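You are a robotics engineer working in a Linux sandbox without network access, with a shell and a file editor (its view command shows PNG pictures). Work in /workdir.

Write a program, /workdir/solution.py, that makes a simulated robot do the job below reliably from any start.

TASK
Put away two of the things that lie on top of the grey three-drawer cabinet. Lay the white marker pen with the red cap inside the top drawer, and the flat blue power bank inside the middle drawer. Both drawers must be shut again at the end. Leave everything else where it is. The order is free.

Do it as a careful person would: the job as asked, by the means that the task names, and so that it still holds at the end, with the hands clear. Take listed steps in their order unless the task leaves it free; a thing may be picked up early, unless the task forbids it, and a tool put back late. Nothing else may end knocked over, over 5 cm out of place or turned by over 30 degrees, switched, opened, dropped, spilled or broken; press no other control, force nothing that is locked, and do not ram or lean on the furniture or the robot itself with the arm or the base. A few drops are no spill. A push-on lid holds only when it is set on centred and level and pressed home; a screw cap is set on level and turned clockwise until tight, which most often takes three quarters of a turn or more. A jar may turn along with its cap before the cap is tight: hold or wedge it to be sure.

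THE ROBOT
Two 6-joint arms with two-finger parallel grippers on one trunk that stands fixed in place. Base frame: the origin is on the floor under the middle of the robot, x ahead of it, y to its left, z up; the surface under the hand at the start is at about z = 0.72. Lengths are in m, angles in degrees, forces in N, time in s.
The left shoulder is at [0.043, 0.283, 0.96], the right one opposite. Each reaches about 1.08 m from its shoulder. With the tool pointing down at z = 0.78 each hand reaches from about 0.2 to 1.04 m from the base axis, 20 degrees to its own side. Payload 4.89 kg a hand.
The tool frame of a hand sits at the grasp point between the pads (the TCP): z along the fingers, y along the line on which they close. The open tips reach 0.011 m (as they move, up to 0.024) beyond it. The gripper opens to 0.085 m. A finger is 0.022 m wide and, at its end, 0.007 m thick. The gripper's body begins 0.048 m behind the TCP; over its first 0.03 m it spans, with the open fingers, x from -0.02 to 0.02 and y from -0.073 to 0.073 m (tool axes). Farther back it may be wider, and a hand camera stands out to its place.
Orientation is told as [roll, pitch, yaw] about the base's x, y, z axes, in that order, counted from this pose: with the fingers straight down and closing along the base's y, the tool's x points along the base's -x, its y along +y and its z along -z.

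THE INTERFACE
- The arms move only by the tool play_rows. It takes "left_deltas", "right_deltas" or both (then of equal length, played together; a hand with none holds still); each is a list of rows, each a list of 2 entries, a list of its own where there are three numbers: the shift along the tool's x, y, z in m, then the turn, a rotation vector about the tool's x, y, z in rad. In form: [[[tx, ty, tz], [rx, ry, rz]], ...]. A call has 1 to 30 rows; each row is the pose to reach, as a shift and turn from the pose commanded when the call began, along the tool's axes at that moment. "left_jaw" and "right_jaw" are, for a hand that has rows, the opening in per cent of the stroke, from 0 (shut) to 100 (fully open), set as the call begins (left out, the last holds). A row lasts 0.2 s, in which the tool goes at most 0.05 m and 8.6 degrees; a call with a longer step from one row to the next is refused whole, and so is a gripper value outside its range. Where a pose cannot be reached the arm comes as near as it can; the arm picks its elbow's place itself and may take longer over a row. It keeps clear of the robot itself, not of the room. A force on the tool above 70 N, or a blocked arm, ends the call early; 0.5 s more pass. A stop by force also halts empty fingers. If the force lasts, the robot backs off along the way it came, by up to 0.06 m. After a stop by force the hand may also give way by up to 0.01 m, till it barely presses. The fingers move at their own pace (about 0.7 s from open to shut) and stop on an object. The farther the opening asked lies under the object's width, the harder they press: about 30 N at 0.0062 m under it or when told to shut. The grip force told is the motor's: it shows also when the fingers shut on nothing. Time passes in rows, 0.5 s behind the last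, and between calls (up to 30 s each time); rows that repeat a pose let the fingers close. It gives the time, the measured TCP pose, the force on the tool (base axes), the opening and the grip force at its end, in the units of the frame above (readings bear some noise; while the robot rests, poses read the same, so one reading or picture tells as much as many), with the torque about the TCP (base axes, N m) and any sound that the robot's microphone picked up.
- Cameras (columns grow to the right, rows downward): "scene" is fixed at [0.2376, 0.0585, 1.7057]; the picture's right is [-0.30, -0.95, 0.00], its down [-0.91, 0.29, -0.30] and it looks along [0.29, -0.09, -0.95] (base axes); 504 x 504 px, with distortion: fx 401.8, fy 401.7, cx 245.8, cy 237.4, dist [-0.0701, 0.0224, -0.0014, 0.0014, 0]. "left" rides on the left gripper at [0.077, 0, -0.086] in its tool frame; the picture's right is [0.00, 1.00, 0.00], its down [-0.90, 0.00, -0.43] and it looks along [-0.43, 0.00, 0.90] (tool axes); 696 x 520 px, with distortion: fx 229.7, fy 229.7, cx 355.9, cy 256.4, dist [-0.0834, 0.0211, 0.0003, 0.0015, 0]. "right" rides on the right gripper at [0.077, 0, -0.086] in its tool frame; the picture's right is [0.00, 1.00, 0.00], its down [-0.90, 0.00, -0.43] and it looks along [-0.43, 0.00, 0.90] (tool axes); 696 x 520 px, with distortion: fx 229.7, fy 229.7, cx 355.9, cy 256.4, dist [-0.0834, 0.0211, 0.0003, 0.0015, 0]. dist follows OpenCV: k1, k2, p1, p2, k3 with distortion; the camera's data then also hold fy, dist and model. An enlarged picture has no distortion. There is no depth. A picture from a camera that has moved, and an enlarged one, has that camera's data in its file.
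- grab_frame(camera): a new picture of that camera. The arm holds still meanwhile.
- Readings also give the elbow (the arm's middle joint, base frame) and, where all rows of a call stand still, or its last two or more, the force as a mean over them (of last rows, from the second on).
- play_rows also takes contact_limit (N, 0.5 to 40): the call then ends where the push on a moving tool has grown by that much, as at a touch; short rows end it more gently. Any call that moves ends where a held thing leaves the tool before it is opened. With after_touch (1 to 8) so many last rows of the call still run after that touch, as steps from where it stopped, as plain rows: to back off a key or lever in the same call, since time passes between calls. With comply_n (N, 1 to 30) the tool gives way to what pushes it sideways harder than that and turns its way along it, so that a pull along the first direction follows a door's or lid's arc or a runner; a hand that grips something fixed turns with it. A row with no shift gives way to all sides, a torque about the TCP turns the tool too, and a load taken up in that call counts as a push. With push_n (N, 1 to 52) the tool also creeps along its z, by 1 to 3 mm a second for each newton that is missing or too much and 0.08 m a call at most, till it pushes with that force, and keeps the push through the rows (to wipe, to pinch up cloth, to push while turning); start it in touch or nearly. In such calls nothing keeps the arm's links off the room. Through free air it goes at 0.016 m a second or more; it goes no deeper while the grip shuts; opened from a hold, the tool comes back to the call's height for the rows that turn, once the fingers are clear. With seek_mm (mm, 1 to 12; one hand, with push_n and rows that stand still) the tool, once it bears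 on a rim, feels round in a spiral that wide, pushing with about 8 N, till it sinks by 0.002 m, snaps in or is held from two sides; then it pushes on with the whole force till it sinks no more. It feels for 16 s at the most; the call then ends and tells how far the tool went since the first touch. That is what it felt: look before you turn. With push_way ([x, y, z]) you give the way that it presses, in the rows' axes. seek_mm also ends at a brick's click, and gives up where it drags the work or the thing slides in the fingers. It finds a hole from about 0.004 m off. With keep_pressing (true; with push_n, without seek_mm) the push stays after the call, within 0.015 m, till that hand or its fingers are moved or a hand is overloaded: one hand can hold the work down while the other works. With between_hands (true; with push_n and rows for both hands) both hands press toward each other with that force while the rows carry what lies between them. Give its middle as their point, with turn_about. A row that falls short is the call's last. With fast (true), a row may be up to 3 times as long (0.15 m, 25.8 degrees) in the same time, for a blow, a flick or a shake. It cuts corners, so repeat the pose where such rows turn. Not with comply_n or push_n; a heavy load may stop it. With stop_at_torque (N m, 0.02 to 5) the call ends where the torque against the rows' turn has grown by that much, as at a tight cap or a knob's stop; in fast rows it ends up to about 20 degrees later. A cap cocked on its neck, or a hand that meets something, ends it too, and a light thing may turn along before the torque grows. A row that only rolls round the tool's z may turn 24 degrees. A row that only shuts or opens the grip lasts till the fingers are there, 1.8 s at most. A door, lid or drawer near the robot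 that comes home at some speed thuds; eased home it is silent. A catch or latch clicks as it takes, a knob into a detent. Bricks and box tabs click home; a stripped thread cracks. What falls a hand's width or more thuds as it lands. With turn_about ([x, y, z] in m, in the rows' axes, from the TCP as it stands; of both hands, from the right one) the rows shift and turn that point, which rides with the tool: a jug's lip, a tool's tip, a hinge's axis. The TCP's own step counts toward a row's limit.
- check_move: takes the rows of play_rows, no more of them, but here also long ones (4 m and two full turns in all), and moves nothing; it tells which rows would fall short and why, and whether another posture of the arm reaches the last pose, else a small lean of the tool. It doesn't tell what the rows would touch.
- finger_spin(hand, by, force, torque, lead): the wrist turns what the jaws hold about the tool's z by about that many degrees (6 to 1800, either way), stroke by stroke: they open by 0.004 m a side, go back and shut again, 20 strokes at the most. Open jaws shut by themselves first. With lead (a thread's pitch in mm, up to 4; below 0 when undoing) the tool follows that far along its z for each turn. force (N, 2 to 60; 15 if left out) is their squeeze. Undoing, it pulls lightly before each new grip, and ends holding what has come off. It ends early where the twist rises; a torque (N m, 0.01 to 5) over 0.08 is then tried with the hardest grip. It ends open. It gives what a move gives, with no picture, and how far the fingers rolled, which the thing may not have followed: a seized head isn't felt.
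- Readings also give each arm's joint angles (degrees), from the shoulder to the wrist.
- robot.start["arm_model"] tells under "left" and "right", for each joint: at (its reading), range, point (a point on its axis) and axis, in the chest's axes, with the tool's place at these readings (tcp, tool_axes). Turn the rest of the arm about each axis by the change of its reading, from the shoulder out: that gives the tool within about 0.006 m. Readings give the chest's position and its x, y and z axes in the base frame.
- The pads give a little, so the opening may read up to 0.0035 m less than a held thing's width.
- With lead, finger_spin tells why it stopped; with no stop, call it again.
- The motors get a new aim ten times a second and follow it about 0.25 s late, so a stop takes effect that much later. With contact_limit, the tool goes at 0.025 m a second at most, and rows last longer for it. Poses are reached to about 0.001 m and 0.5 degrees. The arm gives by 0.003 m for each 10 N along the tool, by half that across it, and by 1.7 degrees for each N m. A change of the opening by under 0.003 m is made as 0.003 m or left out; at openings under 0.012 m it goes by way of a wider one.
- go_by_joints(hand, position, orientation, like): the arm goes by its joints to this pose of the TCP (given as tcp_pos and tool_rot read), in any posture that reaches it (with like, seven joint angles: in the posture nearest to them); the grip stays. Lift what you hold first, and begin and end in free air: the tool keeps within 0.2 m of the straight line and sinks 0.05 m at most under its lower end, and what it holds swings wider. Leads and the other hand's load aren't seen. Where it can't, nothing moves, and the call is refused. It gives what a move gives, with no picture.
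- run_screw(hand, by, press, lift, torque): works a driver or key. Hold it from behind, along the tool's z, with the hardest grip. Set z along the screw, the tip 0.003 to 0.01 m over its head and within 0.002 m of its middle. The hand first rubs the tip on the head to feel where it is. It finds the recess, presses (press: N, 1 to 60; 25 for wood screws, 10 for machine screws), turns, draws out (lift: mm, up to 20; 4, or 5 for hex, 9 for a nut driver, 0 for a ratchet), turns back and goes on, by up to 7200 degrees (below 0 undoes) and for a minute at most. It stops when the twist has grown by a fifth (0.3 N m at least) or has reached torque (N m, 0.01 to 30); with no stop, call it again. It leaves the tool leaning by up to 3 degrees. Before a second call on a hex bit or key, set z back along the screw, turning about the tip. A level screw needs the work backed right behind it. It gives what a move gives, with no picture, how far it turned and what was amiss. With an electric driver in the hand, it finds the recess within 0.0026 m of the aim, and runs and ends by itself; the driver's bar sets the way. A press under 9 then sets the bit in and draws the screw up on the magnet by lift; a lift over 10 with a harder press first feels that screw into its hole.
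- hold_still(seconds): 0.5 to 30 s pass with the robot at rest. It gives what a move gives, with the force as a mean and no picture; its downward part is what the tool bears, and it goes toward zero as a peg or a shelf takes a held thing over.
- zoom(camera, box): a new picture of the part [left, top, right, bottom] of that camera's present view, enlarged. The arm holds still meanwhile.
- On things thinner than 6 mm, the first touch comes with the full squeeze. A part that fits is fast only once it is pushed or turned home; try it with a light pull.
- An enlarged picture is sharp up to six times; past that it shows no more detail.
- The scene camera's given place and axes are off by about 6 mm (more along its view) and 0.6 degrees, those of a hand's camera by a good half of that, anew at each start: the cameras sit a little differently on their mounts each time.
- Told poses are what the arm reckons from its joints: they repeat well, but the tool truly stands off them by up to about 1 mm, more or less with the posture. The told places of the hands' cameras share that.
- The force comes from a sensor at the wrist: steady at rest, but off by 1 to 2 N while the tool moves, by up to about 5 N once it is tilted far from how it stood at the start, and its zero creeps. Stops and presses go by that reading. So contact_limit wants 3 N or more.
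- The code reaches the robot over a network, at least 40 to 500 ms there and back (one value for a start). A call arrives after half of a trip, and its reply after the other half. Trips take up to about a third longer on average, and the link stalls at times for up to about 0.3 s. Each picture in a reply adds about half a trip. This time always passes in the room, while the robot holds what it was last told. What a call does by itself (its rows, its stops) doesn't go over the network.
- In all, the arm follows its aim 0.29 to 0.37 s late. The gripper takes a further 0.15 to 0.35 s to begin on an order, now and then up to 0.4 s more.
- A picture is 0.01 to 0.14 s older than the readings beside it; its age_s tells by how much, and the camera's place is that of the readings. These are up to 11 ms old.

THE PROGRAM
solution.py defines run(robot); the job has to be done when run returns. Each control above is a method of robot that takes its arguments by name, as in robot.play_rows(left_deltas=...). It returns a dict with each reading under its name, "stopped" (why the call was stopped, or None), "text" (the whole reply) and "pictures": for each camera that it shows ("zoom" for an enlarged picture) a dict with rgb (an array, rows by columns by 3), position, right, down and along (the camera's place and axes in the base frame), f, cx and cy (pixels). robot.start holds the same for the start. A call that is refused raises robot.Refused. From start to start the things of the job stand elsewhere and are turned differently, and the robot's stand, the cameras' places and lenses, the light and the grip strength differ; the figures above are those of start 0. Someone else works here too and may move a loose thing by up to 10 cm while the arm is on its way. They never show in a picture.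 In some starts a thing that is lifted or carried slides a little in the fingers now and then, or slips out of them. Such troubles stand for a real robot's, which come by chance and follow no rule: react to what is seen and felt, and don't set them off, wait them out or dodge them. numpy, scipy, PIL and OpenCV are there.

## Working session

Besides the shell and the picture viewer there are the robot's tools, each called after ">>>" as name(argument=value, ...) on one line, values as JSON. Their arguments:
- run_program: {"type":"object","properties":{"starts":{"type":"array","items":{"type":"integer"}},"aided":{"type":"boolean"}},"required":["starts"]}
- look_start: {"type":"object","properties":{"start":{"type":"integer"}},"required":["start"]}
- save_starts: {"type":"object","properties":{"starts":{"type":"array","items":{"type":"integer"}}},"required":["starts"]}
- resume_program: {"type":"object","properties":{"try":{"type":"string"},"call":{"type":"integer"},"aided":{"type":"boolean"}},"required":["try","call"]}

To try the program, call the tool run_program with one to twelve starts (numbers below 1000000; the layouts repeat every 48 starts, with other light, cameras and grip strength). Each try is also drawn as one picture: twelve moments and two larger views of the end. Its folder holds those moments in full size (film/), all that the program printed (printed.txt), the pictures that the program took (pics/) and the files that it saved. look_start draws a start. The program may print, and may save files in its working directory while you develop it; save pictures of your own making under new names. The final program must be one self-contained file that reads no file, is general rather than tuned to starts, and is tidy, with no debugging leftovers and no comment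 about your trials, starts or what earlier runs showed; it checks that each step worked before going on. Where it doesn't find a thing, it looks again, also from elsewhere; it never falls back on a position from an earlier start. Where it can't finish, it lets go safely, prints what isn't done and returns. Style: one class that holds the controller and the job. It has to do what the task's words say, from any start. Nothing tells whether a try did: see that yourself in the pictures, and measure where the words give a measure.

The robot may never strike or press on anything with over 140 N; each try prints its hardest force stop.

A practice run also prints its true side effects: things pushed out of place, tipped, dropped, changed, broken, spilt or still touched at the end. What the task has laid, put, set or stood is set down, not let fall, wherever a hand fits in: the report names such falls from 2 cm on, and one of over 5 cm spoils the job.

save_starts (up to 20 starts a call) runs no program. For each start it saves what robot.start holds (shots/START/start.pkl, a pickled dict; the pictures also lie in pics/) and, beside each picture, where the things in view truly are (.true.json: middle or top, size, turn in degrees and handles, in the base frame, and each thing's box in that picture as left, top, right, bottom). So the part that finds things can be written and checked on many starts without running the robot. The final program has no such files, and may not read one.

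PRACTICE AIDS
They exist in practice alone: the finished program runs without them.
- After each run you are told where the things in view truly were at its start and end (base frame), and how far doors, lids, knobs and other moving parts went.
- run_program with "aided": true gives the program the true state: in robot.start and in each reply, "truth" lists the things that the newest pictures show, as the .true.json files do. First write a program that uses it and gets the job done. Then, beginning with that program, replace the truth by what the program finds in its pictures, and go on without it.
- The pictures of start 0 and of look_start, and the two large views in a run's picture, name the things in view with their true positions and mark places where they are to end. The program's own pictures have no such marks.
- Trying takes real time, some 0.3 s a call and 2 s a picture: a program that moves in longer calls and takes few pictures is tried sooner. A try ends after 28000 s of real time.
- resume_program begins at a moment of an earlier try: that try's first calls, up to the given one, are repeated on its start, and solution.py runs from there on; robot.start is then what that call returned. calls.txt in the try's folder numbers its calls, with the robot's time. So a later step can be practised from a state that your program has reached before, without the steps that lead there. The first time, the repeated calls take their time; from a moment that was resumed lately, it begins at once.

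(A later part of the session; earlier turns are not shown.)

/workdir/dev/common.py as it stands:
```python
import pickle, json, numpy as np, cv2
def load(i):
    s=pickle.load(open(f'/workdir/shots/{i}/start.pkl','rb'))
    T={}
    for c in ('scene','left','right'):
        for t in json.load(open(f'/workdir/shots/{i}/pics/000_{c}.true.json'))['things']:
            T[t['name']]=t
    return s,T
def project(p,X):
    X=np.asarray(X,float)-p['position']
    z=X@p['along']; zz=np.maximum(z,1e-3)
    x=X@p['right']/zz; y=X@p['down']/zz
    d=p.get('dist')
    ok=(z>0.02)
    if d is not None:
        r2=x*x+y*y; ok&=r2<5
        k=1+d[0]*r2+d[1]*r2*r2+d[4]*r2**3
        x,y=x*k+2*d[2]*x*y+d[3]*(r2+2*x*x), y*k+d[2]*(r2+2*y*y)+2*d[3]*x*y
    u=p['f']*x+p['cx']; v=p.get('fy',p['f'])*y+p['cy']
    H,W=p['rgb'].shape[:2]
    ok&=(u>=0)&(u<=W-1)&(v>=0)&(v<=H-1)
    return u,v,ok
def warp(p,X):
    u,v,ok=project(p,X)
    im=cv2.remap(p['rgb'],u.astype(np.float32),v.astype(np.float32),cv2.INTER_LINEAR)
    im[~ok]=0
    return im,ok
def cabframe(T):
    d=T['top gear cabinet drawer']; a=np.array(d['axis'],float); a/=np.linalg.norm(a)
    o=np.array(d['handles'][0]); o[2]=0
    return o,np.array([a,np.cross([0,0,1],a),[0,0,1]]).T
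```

```bash
cd /workdir/dev && sed -n 780,1070p core.py; cat fake.py
```

```text
                    @ pointing(*np.radians([flip, swing])) @ pose(UP * (0.014 - tip_reach(BAR))))
            holds.append((tool, BAR, abs(lean - 45) + abs(swing) + 200 * abs(y)))
        for y, swing, flip in zip(*combinations((-0.16, 0, 0.16), range(-45, 46, 15), (90, -90))):
            tool = (pose((FRONT - PANEL / 2, y, drawer.panel[1])) @ pointing(*np.radians([flip, swing]))
                    @ pose(UP * (0.017 - tip_reach(PANEL))))
            holds.append((tool, PANEL, 10 + abs(swing)))
        tools, widths, awkward = map(np.array, zip(*holds))
        return self.cabinet @ tools, widths, awkward

    def choose_hold(self, drawer, goal):
        """The hand and hold that take a drawer farthest toward the goal, and the travel reached."""
        tools, widths, awkward = self.drawer_holds(drawer)
        start, options = drawer.travel, []
        for hand in SIDE:
            alive, reached, room = np.arange(len(tools)), np.full(len(tools), start), np.ones(len(tools))
            for travel in np.linspace(start, goal, int(abs(goal - start) / 0.02) + 2):
                drawer.travel = travel
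                moved = pose(self.cabinet[:3, 0] * travel) @ tools[alive]
                spare = np.minimum(self.slack(hand, moved, 0.04, touching=drawer),
                                   self.slack(hand, moved @ pose(UP * -0.06), 0.04))
                alive = alive[spare > 0]
                reached[alive], room[alive] = travel, np.minimum(room[alive], spare[spare > 0])
            drawer.travel = start
            effort = abs(inverse_kinematics(hand, pose(self.cabinet[:3, 0] * start) @ tools)[0]
                         - self.joints(hand)).max(-1)
            score = (abs(reached - start) + 0.1 * (reached == goal) + (reached != start) * room.clip(0, 0.015)
                     - 0.0002 * awkward - 0.00005 * effort + 0.01 * (hand == self.hand))
            best = score.argmax()
            options.append((score[best], hand, tools[best], widths[best], reached[best]))
        return max(options, key=lambda option: option[0])[1:]

    def shift_drawer(self, drawer, hand, hold, width, goal):
        """Take hold of a drawer, move it to the given travel and let go."""
        axis = self.cabinet[:3, 0]
        grip = pose(axis * drawer.travel) @ hold
        self.go_to(hand, grip @ pose(UP * -0.06), width + 0.024)
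        try:
            self.line(hand, grip @ pose(UP * -0.03), GENTLE)
            if self.line(hand, grip, FEELING, contact_limit=8):
                raise Trouble(f"the fingers met something at the {drawer.name}")
            self.set_jaws(hand, 0)
            if not self.holds(hand, width):
                raise Trouble(f"no hold on the {drawer.name}")
            origin = pose(axis * -drawer.travel) @ self.tool(hand)
            try:
                if drawer.travel < 0.01 < goal:
                    self.line(hand, pose(axis * 0.012) @ origin, FEELING)
                if abs(max(goal, 0.015) - drawer.travel) > 0.005:
                    self.line(hand, pose(axis * max(goal, 0.015)) @ origin, GENTLE, comply_n=12)
                home = goal == 0 and self.line(hand, pose(axis * -0.012) @ origin, FEELING, contact_limit=12)
            finally:
                drawer.travel = max(axis @ (self.tool(hand) - origin)[:3, 3], 0)
            if not self.holds(hand, width):
                raise Trouble(f"the hold on the {drawer.name} slipped")
            if home and drawer.travel < 0.006:
                drawer.travel = 0
        finally:
            self.set_jaws(hand, width + 0.024)
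            self.line(hand, self.tool(hand) @ pose(UP * -0.06), LADEN)

    def move_drawer(self, drawer, goal):
        """Open a drawer to about the given travel, or shut it, changing hold as need be."""
        drawer.layers = []
        for _ in range(6):
            if drawer.travel == goal or (goal and drawer.travel > goal - 0.025):
                return
            hand, hold, width, reached = self.choose_hold(drawer, goal)
            if reached != goal and abs(reached - drawer.travel) < 0.015:
                break
            try:
                self.shift_drawer(drawer, hand, hold, width, reached)
            except Trouble as trouble:
                print(f"Trying again: {trouble}.")
        if goal == 0 < drawer.travel or drawer.travel < goal / 2:
            raise Trouble(f"the {drawer.name} could not be moved")

    # ---- Things

    @staticmethod
    def grip_on(thing, tilt, shift):
        """Tool pose in a thing's frame, with the pads' lowest corner just above its underside."""
        tilt, reach = np.radians(tilt), tip_reach(thing.width)
        height = 0.002 + reach * np.cos(tilt) + PAD * abs(np.sin(tilt))
        return pose(vector(shift - (reach - PAD) * np.sin(tilt), 0, height)) @ pointing(0 * tilt, tilt)

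    def load_spheres(self, thing, grip):
        return np.c_[apply(inv(grip), thing.balls), np.full(len(thing.balls), thing.height / 2)]

    def footprint_room(self, thing, surface, lies):
        """Room around a thing at these poses on a surface, to the clutter and the edges."""
        balls = apply(lies, thing.balls)
        back, front, _, half = surface.area
        edge = np.minimum(np.minimum(balls[..., 0] - back, front - balls[..., 0]), half - abs(balls[..., 1]))
        return np.minimum(self.clutter_distance(surface, balls), edge).min(-1) - thing.height / 2

    def plan_picks(self, thing, lies):
        """All ways to grip a thing at each of the given poses, best first."""
        picks, frame = [], self.surface_frame(thing.surface)
        for hand in SIDE:
            for skew in thing.skews:
                index, tilt, shift, turn, flip = combinations(
                    np.arange(len(lies)), TILTS, thing.shifts, sorted({-skew, skew}), (0, 180))
                gripped = (lies[index] @ pose(turn=vector(0, 0, np.radians(flip))) @ pose(vector(shift, 0, 0),
                           vector(0, 0, np.radians(turn))) @ pose(vector(-shift, 0, 0)))
                tools = frame @ gripped @ self.grip_on(thing, tilt, shift)
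                slant = np.radians(skew)
                opening = min(thing.opening / np.cos(slant) + 0.028 * np.tan(slant), STROKE)
                spare = self.approach_slack(hand, tools, opening, thing.surface)
                if skew:
                    spare = np.minimum(spare, self.footprint_room(thing, thing.surface, gripped) + 0.005)
                effort = abs(inverse_kinematics(hand, tools)[0] - self.joints(hand)).max(-1)
                score = (spare.clip(max=0.012) - 0.0001 * np.maximum(-tilt, 2 * tilt) - 0.00015 * skew - 0.1 * abs(shift)
                         - 0.00002 * effort)
                picks += [Record(hand=hand, index=index[k], tilt=tilt[k], shift=shift[k], tool=tools[k],
                                 opening=opening, score=score[k]) for k in np.flatnonzero(spare > 0)]
        return sorted(picks, key=lambda pick: -pick.score)

    def free_spots(self, thing, surface):
        """Poses at which a thing would lie clear of all else on a surface, and their room."""
        places = surface.cells[::5, ::5].reshape(-1, 3)
        spots, rooms = [], []
        for yaw in np.radians(np.arange(0, 360, 15)):
            lies = pose(places, UP * yaw)
            room = self.footprint_room(thing, surface, lies).clip(max=0.03)
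            best = np.argsort(-room - 0.008 * self.random.random(len(room)))[:30]
            spots.append(lies[best[room[best] > 0.003]])
            rooms.append(room[best[room[best] > 0.003]])
        return np.concatenate(spots), np.concatenate(rooms)

    def plan_place(self, thing, pick, surface, spots, rooms):
        """The best of the spots at which to lay down a thing that is gripped like this, or None."""
        if not len(spots):
            return None
        grip = self.grip_on(thing, pick.tilt, pick.shift)
        tools = self.surface_frame(surface) @ spots @ grip
        spare = self.approach_slack(pick.hand, tools, min(thing.width + 0.016, STROKE), surface,
                                    self.load_spheres(thing, grip))
        effort = abs(inverse_kinematics(pick.hand, tools)[0]
                     - inverse_kinematics(pick.hand, pick.tool)[0]).max(-1)
        score = np.where(spare > 0, spare.clip(max=0.015) + 0.5 * rooms - 0.00003 * effort, -np.inf)
        return Record(tool=tools[score.argmax()], score=score.max()) if spare.max() > 0 else None

    def plan_transfer(self, thing, surface, lies, penalties=0):
        """The best pick, among the given poses of a thing, for which there is a place too."""
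        spots, rooms = self.free_spots(thing, surface)
        penalties = np.broadcast_to(penalties, len(lies))
        picks = sorted(self.plan_picks(thing, lies), key=lambda pick: penalties[pick.index] - pick.score)
        places, best = {}, None
        for pick in picks:
            kind = (pick.hand, pick.tilt, pick.shift)
            if kind not in places and (best is None or len(places) < 12):
                places[kind] = self.plan_place(thing, pick, surface, spots, rooms)
            if places.get(kind):
                pick.place = places[kind].tool
                pick.total = pick.score + places[kind].score - penalties[pick.index]
                best = pick if best is None or pick.total > best.total else best
        return best

    def plan_slide(self, thing, drawer):
        """How to slide a flat thing, under the finger tips, to where it can be picked up."""
        surface, steps = thing.surface, np.arange(0.01, 0.26, 0.01)
        bearing = np.radians(np.arange(0, 360, 15))[:, None]
        moves = vector(np.cos(bearing) * steps, np.sin(bearing) * steps, 0)
        room = np.minimum.accumulate(self.footprint_room(thing, surface, pose(moves) @ thing.lie), 1)
        free = room > min(0.004, self.footprint_room(thing, surface, thing.lie) - 0.002)
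        moves, room = moves[free], room[free]
        penalties = 0.04 * norm(moves, axis=-1) - 0.5 * room.clip(max=0.015)
        pick = self.plan_transfer(thing, drawer, pose(moves) @ thing.lie, penalties) if free.any() else None
        if pick is None:
            return None
        frame, options = self.surface_frame(surface), []
        move = frame[:3, :3] @ moves[pick.index]
        tilt, heading, x, y = combinations(np.radians([0, -15, -30, -40, -48]), bearing,
                                           (-0.03, 0, 0.03), (-0.015, 0, 0.015))
        tools = (frame @ thing.lie @ pose(vector(x, y, thing.height)) @ pointing(heading, tilt)
                 @ pose(vector(PAD * np.sign(tilt), 0, 0) * -1 + UP * -tip_reach(0)))
        for hand in SIDE:
            spare = np.min([self.approach_slack(hand, pose(move * share) @ tools, 0, surface)
                            for share in (0, 0.5, 1)], 0)
            score = np.where(spare > 0, spare.clip(max=0.015) - 0.005 * abs(tilt) - 0.3 * np.hypot(x, y), -np.inf)
            options.append(Record(hand=hand, tool=tools[score.argmax()], move=move, score=score.max()))
        best = max(options, key=lambda option: option.score)
        return best if best.score > -np.inf else None

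    def slide(self, plan):
        hand, hover = plan.hand, backed_off(plan.tool, 0.08)
        self.line(hand, hover, LADEN, 0)
        self.line(hand, pose(UP * 0.015) @ plan.tool, GENTLE)
        try:
            touched = self.line(hand, pose(UP * -0.008) @ plan.tool, FEELING * 0.6, contact_limit=5)
            if not touched or self.tool(hand)[2, 3] > plan.tool[2, 3] + 0.006:
                raise Trouble("the fingers did not come down on the thing")
            self.line(hand, self.tool(hand), FEELING, push_n=8, push_way=(-self.tool(hand)[2, :3]).tolist())
            self.line(hand, pose(plan.move) @ self.tool(hand), 0.009, push_n=8,
                      push_way=(-self.tool(hand)[2, :3]).tolist())
        finally:
            self.line(hand, pose(UP * 0.01) @ self.tool(hand), GENTLE)
            self.line(hand, backed_off(self.tool(hand), 0.07), LADEN, STROKE)

    def transfer(self, thing, plan, drawer):
        """Pick a thing up from under the hand and lay it down in the drawer."""
        hand, hover = plan.hand, backed_off(plan.tool, thing.surface.hover)
        self.line(hand, hover, LADEN, plan.opening)
        self.line(hand, plan.tool + 0.3 * (hover - plan.tool), GENTLE)
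        touched = self.line(hand, plan.tool, FEELING, contact_limit=6)
        if not touched or self.tool(hand)[2, 3] < plan.tool[2, 3] + 0.003:
            self.set_jaws(hand, 0)
        if not self.holds(hand, thing.width):
            self.set_jaws(hand, plan.opening)
            self.line(hand, hover, LADEN)
            raise Trouble(f"the fingers missed the {thing.name}")
        self.load = self.load_spheres(thing, self.grip_on(thing, plan.tilt, plan.shift))
        thing.laid = False
        self.line(hand, hover, GENTLE)
        self.check_load(hand, thing)
        self.go_to(hand, backed_off(plan.place, drawer.hover))
        self.check_load(hand, thing)
        self.lay_down(hand, thing, plan.place, drawer)
        thing.laid = True

    def check_load(self, hand, thing):
        if not self.holds(hand, thing.width):
            raise Trouble(f"the {thing.name} slipped from the fingers")

    def lay_down(self, hand, thing, place, surface):
        hover = backed_off(place, surface.hover)
        self.line(hand, place + 0.035 / surface.hover * (hover - place), GENTLE)
        for force in (4, 10):
            self.line(hand, pose(UP * -0.005) @ place, FEELING, contact_limit=force)
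            self.check_load(hand, thing)
            if self.tool(hand)[2, 3] < place[2, 3] + 0.004:
                break
        self.set_jaws(hand, min(thing.width + 0.016, STROKE))
        self.load = None
        self.line(hand, hover, LADEN)

    def plan_step(self, thing, drawer):
        plan = self.plan_transfer(thing, drawer, thing.lie[None])
        if plan is None and thing.slides:
            plan = self.plan_slide(thing, drawer)
        return plan

    def put_away(self, thing):
        """Bring a thing into its open drawer, looking again after every step."""
        drawer = self.drawers[thing.drawer]
        self.examine(self.survey(drawer), drawer, thing)
        known, close = thing.lie is not None, False
        for _ in range(16):
            try:
                if not known:
                    self.find_thing(thing, (drawer, self.top) if thing.laid else (self.top, drawer))
                    known, close = True, False
                if thing.surface is drawer and thing.laid:
                    return
                plan = self.plan_step(thing, drawer)
                if plan is None:
                    raise Trouble(f"no way to grip the {thing.name}")
                hover = backed_off(plan.tool, thing.surface.hover)
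                shift, turn = split(inv(self.tool(plan.hand)) @ hover)
                if not close or norm(shift) > 0.05 or norm(turn) > 0.5:
                    self.go_to(plan.hand, hover, STROKE)
                elif hasattr(plan, "move"):
                    self.slide(plan)
                else:
                    known = False
                    self.transfer(thing, plan, drawer)
                    continue
                known = close = self.examine(self.take_picture(plan.hand), thing.surface, thing)
            except Trouble as trouble:
                print(f"Trying again: {trouble}.")
                known, self.load = False, None
        raise Trouble(f"the {thing.name} could not be put away")

    def run(self):
        view = self.find_cabinet()
        for thing in self.things:
            drawer = self.drawers[thing.drawer]
            self.examine(view, self.top, thing)
            self.move_drawer(drawer, drawer.pull)
            self.put_away(thing)
            self.move_drawer(drawer, 0)
        for hand in SIDE:
            self.park(hand)


def run(robot):
    Job(robot).run()
import sys,time,traceback,io,contextlib
from core import *
import core
from common import load,cabframe
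np.set_printoptions(precision=3,suppress=True,linewidth=200)
INSIDE={'top':[(-.153,-.083,.076,.076,80),(-.191,.075,.1,.036,-75),(-.383,.048,.135,.02,-57)],
 'middle':[(-.162,-.104,.03,.022,-60),(-.365,-.12,.03,.022,10),(-.21,.036,.122,.075,-95),(-.332,.076,.05,.015,-89),(-.43,.11,.05,.015,-60),(-.436,-.06,.085,.03,79)]}
class Fake:
    class Refused(Exception): pass
    def __init__(s,i,jit=0):
        st,T=load(i); s.start=st; s.st=dict(st); o,R=cabframe(T); s.cab=rigid(o,R); s.t=0; s.calls=0; s.pics=0; s.log=[]
        s.T={h:rigid(st[h+'_tcp_pos'],Rotation.from_euler('xyz',st[h+'_tool_rot'],degrees=True).as_matrix()*(-1,1,-1)) for h in SIDE}
        s.w={h:.085 for h in SIDE}; s.held=None; s.travel={'top':0,'middle':0}; s.obj={}
        T.setdefault('masking tape',dict(centre=apply(s.cab,np.array([[-.19,-.13,.73]]))[0],size=[.112,.112,.025],yaw=0))
        for n,t in T.items():
            if 'size' in t and 'yaw' in t and 'centre' in t and t['centre'][2]>.72 and abs((np.array(t['centre'])-o)@R[:,1])<.23:
                P=inv(s.cab)@pose([*t['centre'][:2],.72],UP*np.radians(t['yaw']+(90 if n=='power bank' else 0))); L=sorted(t['size'][:2])[::-1]
                s.obj[{'marker pen':'marker'}.get(n,n)]=Record(on='T',P=P,L=L)
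        if jit:
            rng=np.random.default_rng(jit*100+i)
            for n in('marker','power bank'):
                o_=s.obj[n]; P0=o_.P
                for k in range(200):
                    a=rng.uniform(0,7); o_.P=pose(rng.uniform(.03,.1)*np.array([np.cos(a),np.sin(a),0]))@P0@pose(turn=UP*rng.uniform(-.5,.5))
                    c=apply(o_.P,vector(*combinations(np.linspace(-.5,.5,9)*o_.L[0],np.linspace(-.5,.5,5)*o_.L[1],[0])))
                    if c[:,0].min()>BACK and c[:,0].max()<FRONT and abs(c[:,1]).max()<.23 and all(s.dist(m,c).min()>.012 for m in s.obj if m!=n) and min(norm((s.cab@o_.P)[:2,3]-SHOULDER[h][:2]) for h in SIDE)<1.056: break
                else: o_.P=P0
    def dist(s,n,pts):
        o=s.obj[n]; q=apply(inv(o.P),pts)[...,:2]
        return norm(q,axis=-1)-.056 if n=='masking tape' else norm((abs(q)-np.array(o.L)/2).clip(0),axis=-1)
    def world(s,o): return s.cab@pose(AHEAD*s.travel.get(o.on,0))@o.P
    def play_rows(s,**k):
        h='left' if 'left_deltas' in k else 'right'; rows=np.array(k[h+'_deltas']); assert 1<=len(rows)<=30,len(rows)
        Ts=s.T[h]@pose(rows[:,0],rows[:,1]); d,a=split(inv(np.r_[s.T[h][None],Ts[:-1]])@Ts)
        assert norm(d,axis=-1).max()<=.05 and norm(a,axis=-1).max()<=np.radians(8.6),(norm(d,axis=-1).max(),norm(a,axis=-1).max())
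        s.calls+=1; s.t+=.9+.2*len(rows); stopped=None; loc=(inv(s.cab)@s.T[h])[:3,3]
        if h+'_jaw' in k:
            w=k[h+'_jaw']*.00085
            if w==0 and not s.held:
                for n,D in DRAWERS.items():
                    if np.hypot(loc[0]-s.travel[n],loc[2]-D['handle'])<.02: s.held=('d',n,loc[0]-s.travel[n]); w=BAR; s.log.append(f'{h[0]}:bar')
                    elif np.hypot(loc[0]-s.travel[n]+.045,loc[2]-D['panel'][1])<.02: s.held=('d',n,loc[0]-s.travel[n]); w=PANEL; s.log.append(f'{h[0]}:pan')
                for n in('marker','power bank'):
                    o=s.obj[n]; q=apply(inv(s.world(o)),s.T[h][None,:3,3])[0]
                    if not s.held and abs(q[0])<.07 and abs(q[1])<.02 and 0<q[2]<.035: s.held=('o',n,inv(s.T[h])@s.world(o)); w=.018 if n=='marker' else .068
            elif w>0 and s.held:
                if s.held[0]=='o':
                    o=s.obj[s.held[1]]; o.P=inv(s.cab)@s.T[h]@s.held[2]; o.on='T' if o.P[2,3]>.7 else 'top' if o.P[2,3]>.5 else 'middle'; o.P[0,3]-=s.travel.get(o.on,0); s.log.append(f'@{o.P[0,3]:.2f},{o.P[1,3]:.2f}')
                else: s.log.append(f'{s.travel[s.held[1]]:.2f}')
                s.held=None
            s.w[h]=w
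        q0=inverse_kinematics(h,s.T[h])[0]
        for T in Ts:
            q,sp=inverse_kinematics(h,T); loc=(inv(s.cab)@T)[:3,3]
            if sp<-.003: s.log.append(f'!!reach{sp:.3f}')
            if abs(q-q0).max()>25: s.log.append(f'!!jump{abs(q-q0).max():.0f}')
            q0=q
            if s.held and s.held[0]=='d':
                tr=loc[0]-s.held[2]; s.travel[s.held[1]]=max(tr,0)
                if tr<0: T=pose(s.cab[:3,0]*-tr)@T; stopped='touch'
            elif s.held and 'contact_limit' in k:
                z=(T@s.held[2])[2,3]; fl=.584 if z>.5 else .365
                if z<fl: T=pose(UP*(fl-z))@T; stopped='touch'
            elif s.w[h]==0 and 'contact_limit' in k:
                z=apply(T,np.array([[-PAD,0,.025],[PAD,0,.025]]))[:,2].min()
                if z<.736: T=pose(UP*(.736-z))@T; stopped='touch'
            if 'push_n' in k:
                o=s.obj['power bank']; o.P=pose(s.cab[:3,:3].T@(T-s.T[h])[:3,3])@o.P
            s.T[h]=T
            if stopped: break
        st=dict(s.st); st['stopped']=stopped; st['text']=''
        for h in SIDE:
            st[h+'_tcp_pos']=s.T[h][:3,3]; st[h+'_tool_rot']=Rotation.from_matrix(s.T[h][:3,:3]*(-1,1,-1)).as_euler('xyz',degrees=True); st[h+'_width']=s.w[h]
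            st[h+'_joint angles']=np.insert(inverse_kinematics(h,s.T[h])[0],2,0)
        return st
class FJ(Job):
    def search_cabinet(s): return s.robot.cab
    def search_mount(s,h): return np.zeros(6)
    def fit_outlines(s,r): return 1
    def take_picture(s,c,box=None):
        v=Record(**vars(s.lens[c])); v.told=s.tool(c)@s.mount[c]; s.robot.pics+=1; return v
    def key(s,surf): return 'T' if surf is s.top else surf.name.split()[0]
    def find_clutter(s,view,surf):
        seen=s.rectify(view,surf,.004)[1]; r=s.robot; k=s.key(surf); d=np.ones(seen.shape)
        for n,o in r.obj.items():
            if o.on==k: d=np.minimum(d,r.dist(n,surf.cells))
        for u,v,a,b,y in INSIDE.get(k,[]): d=np.minimum(d,.0031*(a==.122)+norm((abs(apply(inv(pose((u,v,0),UP*np.radians(y))),surf.cells)[...,:2])-(a/2,b/2)).clip(0),axis=-1))
        if norm(view.told[:3,3]-s.surface_frame(surf)[:3,3])>0 and '-v' in sys.argv: print('  seen',surf.name,seen.mean())
        return seen,(d<.008)*1+(d<.003)
    def match(s,view,surf,th):
        o=s.robot.obj[th.name]
        if o.on!=s.key(surf): return None
        lie=pose(UP*-surf.floor)@o.P; seen=s.rectify(view,surf,.008)[1]
        idx=((apply(lie,th.balls)[:,:2]-surf.cells[0,0,:2])/CELL).astype(int)
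        if seen[idx[:,0],idx[:,1]].mean()<.8: s.robot.log.append('(unseen)'); return None
        return lie
    def transfer(s,th,p,d): s.robot.log.append(f'{p.hand[0]}:{th.name[:3]} t{p.tilt} s{p.shift} o{p.opening:.2f} [{p.score*1e3:.0f},{p.total*1e3:.0f}]'); super().transfer(th,p,d)
    def slide(s,p): s.robot.log.append(f'{p.hand[0]}:SLIDE {norm(p.move):.2f} tilt{np.degrees(np.arccos(-p.tool[2,2])):.0f}'); super().slide(p)
def one(a):
    i,jit=a; r=Fake(i,jit); t=time.time(); buf=io.StringIO()
    with contextlib.redirect_stdout(sys.stdout if '-v' in sys.argv else buf):
        try: FJ(r).run()
        except Exception as e: print('EXC',traceback.format_exc() if not isinstance(e,Trouble) else e)
    ok=r.obj['marker'].on=='top' and r.obj['power bank'].on=='middle' and max(r.travel.values())<.002
    out=list(dict.fromkeys(buf.getvalue().splitlines()))
    return f"{i}/{jit} {'ok' if ok else 'FAIL'} t{r.t:.0f} c{r.calls} p{r.pics} cpu{time.time()-t:.0f} {' '.join(r.log)} {' | '.join(out)}"
if __name__=='__main__':
    from multiprocessing import Pool
    a=[x for x in sys.argv[1:] if x[0]!='-']; jit=int(a[0]); idx=[int(x) for x in a[1:]] or range(48)
    with Pool(2) as p:
        for l in p.imap(one,[(i,jit) for i in idx]): print(l,flush=True)
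```

```bash
cd /workdir/dev && cat common.py ed.py && ls /workdir/runs/005_start9 /workdir/runs/005_start9/pics | head -60 && python3 - <<'E'
import json,glob
f=sorted(glob.glob('/workdir/shots/0/**/*.true.json',recursive=True))
print(f)
print(open(f[0]).read()[:2500])
E
```

```text
import pickle, json, numpy as np, cv2
def load(i):
    s=pickle.load(open(f'/workdir/shots/{i}/start.pkl','rb'))
    T={}
    for c in ('scene','left','right'):
        for t in json.load(open(f'/workdir/shots/{i}/pics/000_{c}.true.json'))['things']:
            T[t['name']]=t
    return s,T
def project(p,X):
    X=np.asarray(X,float)-p['position']
    z=X@p['along']; zz=np.maximum(z,1e-3)
    x=X@p['right']/zz; y=X@p['down']/zz
    d=p.get('dist')
    ok=(z>0.02)
    if d is not None:
        r2=x*x+y*y; ok&=r2<5
        k=1+d[0]*r2+d[1]*r2*r2+d[4]*r2**3
        x,y=x*k+2*d[2]*x*y+d[3]*(r2+2*x*x), y*k+d[2]*(r2+2*y*y)+2*d[3]*x*y
    u=p['f']*x+p['cx']; v=p.get('fy',p['f'])*y+p['cy']
    H,W=p['rgb'].shape[:2]
    ok&=(u>=0)&(u<=W-1)&(v>=0)&(v<=H-1)
    return u,v,ok
def warp(p,X):
    u,v,ok=project(p,X)
    im=cv2.remap(p['rgb'],u.astype(np.float32),v.astype(np.float32),cv2.INTER_LINEAR)
    im[~ok]=0
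    return im,ok
def cabframe(T):
    d=T['top gear cabinet drawer']; a=np.array(d['axis'],float); a/=np.linalg.norm(a)
    o=np.array(d['handles'][0]); o[2]=0
    return o,np.array([a,np.cross([0,0,1],a),[0,0,1]]).T
class Ed:
    def __init__(s,f): s.f=f; s.s=open(f).read()
    def rep(s,a,b):
        assert s.s.count(a)>=1,a
        s.s=s.s.replace(a,b)
    def between(s,a,b,new):
        i=s.s.index(a); j=s.s.index(b,i); s.s=s.s[:i]+new+s.s[j:]
    def __enter__(s): return s
    def __exit__(s,t,*a):
        if t is None: open(s.f,'w').write(s.s)
/workdir/runs/005_start9:
calls.txt
film
film.png
p0.pkl
p1.pkl
p2.pkl
p3.pkl
p4.pkl
p5.pkl
p6.pkl
pics
printed.txt
solution.py

/workdir/runs/005_start9/pics:
000_left.json
000_left.png
000_right.json
000_right.png
000_scene.json
000_scene.png
010_zoom.json
010_zoom.png
012_zoom.json
012_zoom.png
015_zoom.json
015_zoom.png
019_scene.json
019_scene.png
037_zoom.json
037_zoom.png
039_zoom.json
039_zoom.png
042_zoom.json
042_zoom.png
['/workdir/shots/0/pics/000_left.true.json', '/workdir/shots/0/pics/000_right.true.json', '/workdir/shots/0/pics/000_scene.true.json']
{"time_s": 0.0, "things": [{"name": "top gear cabinet drawer", "centre": [0.802, -0.165, 0.606], "handles": [[0.634, 0.002, 0.623]], "moves": "slides", "axis": [-0.71, 0.71, 0.0], "now": 0.0, "shut_open": [0.0, 0.455], "box": [117, 127, 327, 296]}, {"name": "marker pen", "centre": [0.843, -0.283, 0.729], "size": [0.135, 0.02, 0.018], "yaw": -134.0, "tilt": 0, "foot_top_z": [0.72, 0.738], "box": [98, 288, 163, 329]}, {"name": "middle gear cabinet drawer", "centre": [0.799, -0.162, 0.408], "handles": [[0.634, 0.002, 0.441]], "moves": "slides", "axis": [-0.71, 0.71, 0.0], "now": 0.0, "shut_open": [0.0, 0.455], "box": [177, 133, 334, 265]}, {"name": "power bank", "centre":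 [1.011, -0.152, 0.728], "size": [0.068, 0.14, 0.016], "yaw": -132.0, "tilt": 0, "foot_top_z": [0.72, 0.736]}, {"name": "torch", "centre": [0.738, -0.266, 0.742], "size": [0.167, 0.044, 0.044], "yaw": -129.0, "tilt": 0, "foot_top_z": [0.72, 0.764], "handles": [[0.752, -0.247, 0.738]], "box": [53, 237, 159, 296]}, {"name": "highlighter", "centre": [0.937, -0.426, 0.728], "size": [0.122, 0.017, 0.017], "yaw": -107.0, "tilt": 0, "foot_top_z": [0.72, 0.737], "box": [64, 329, 124, 347]}]}
```

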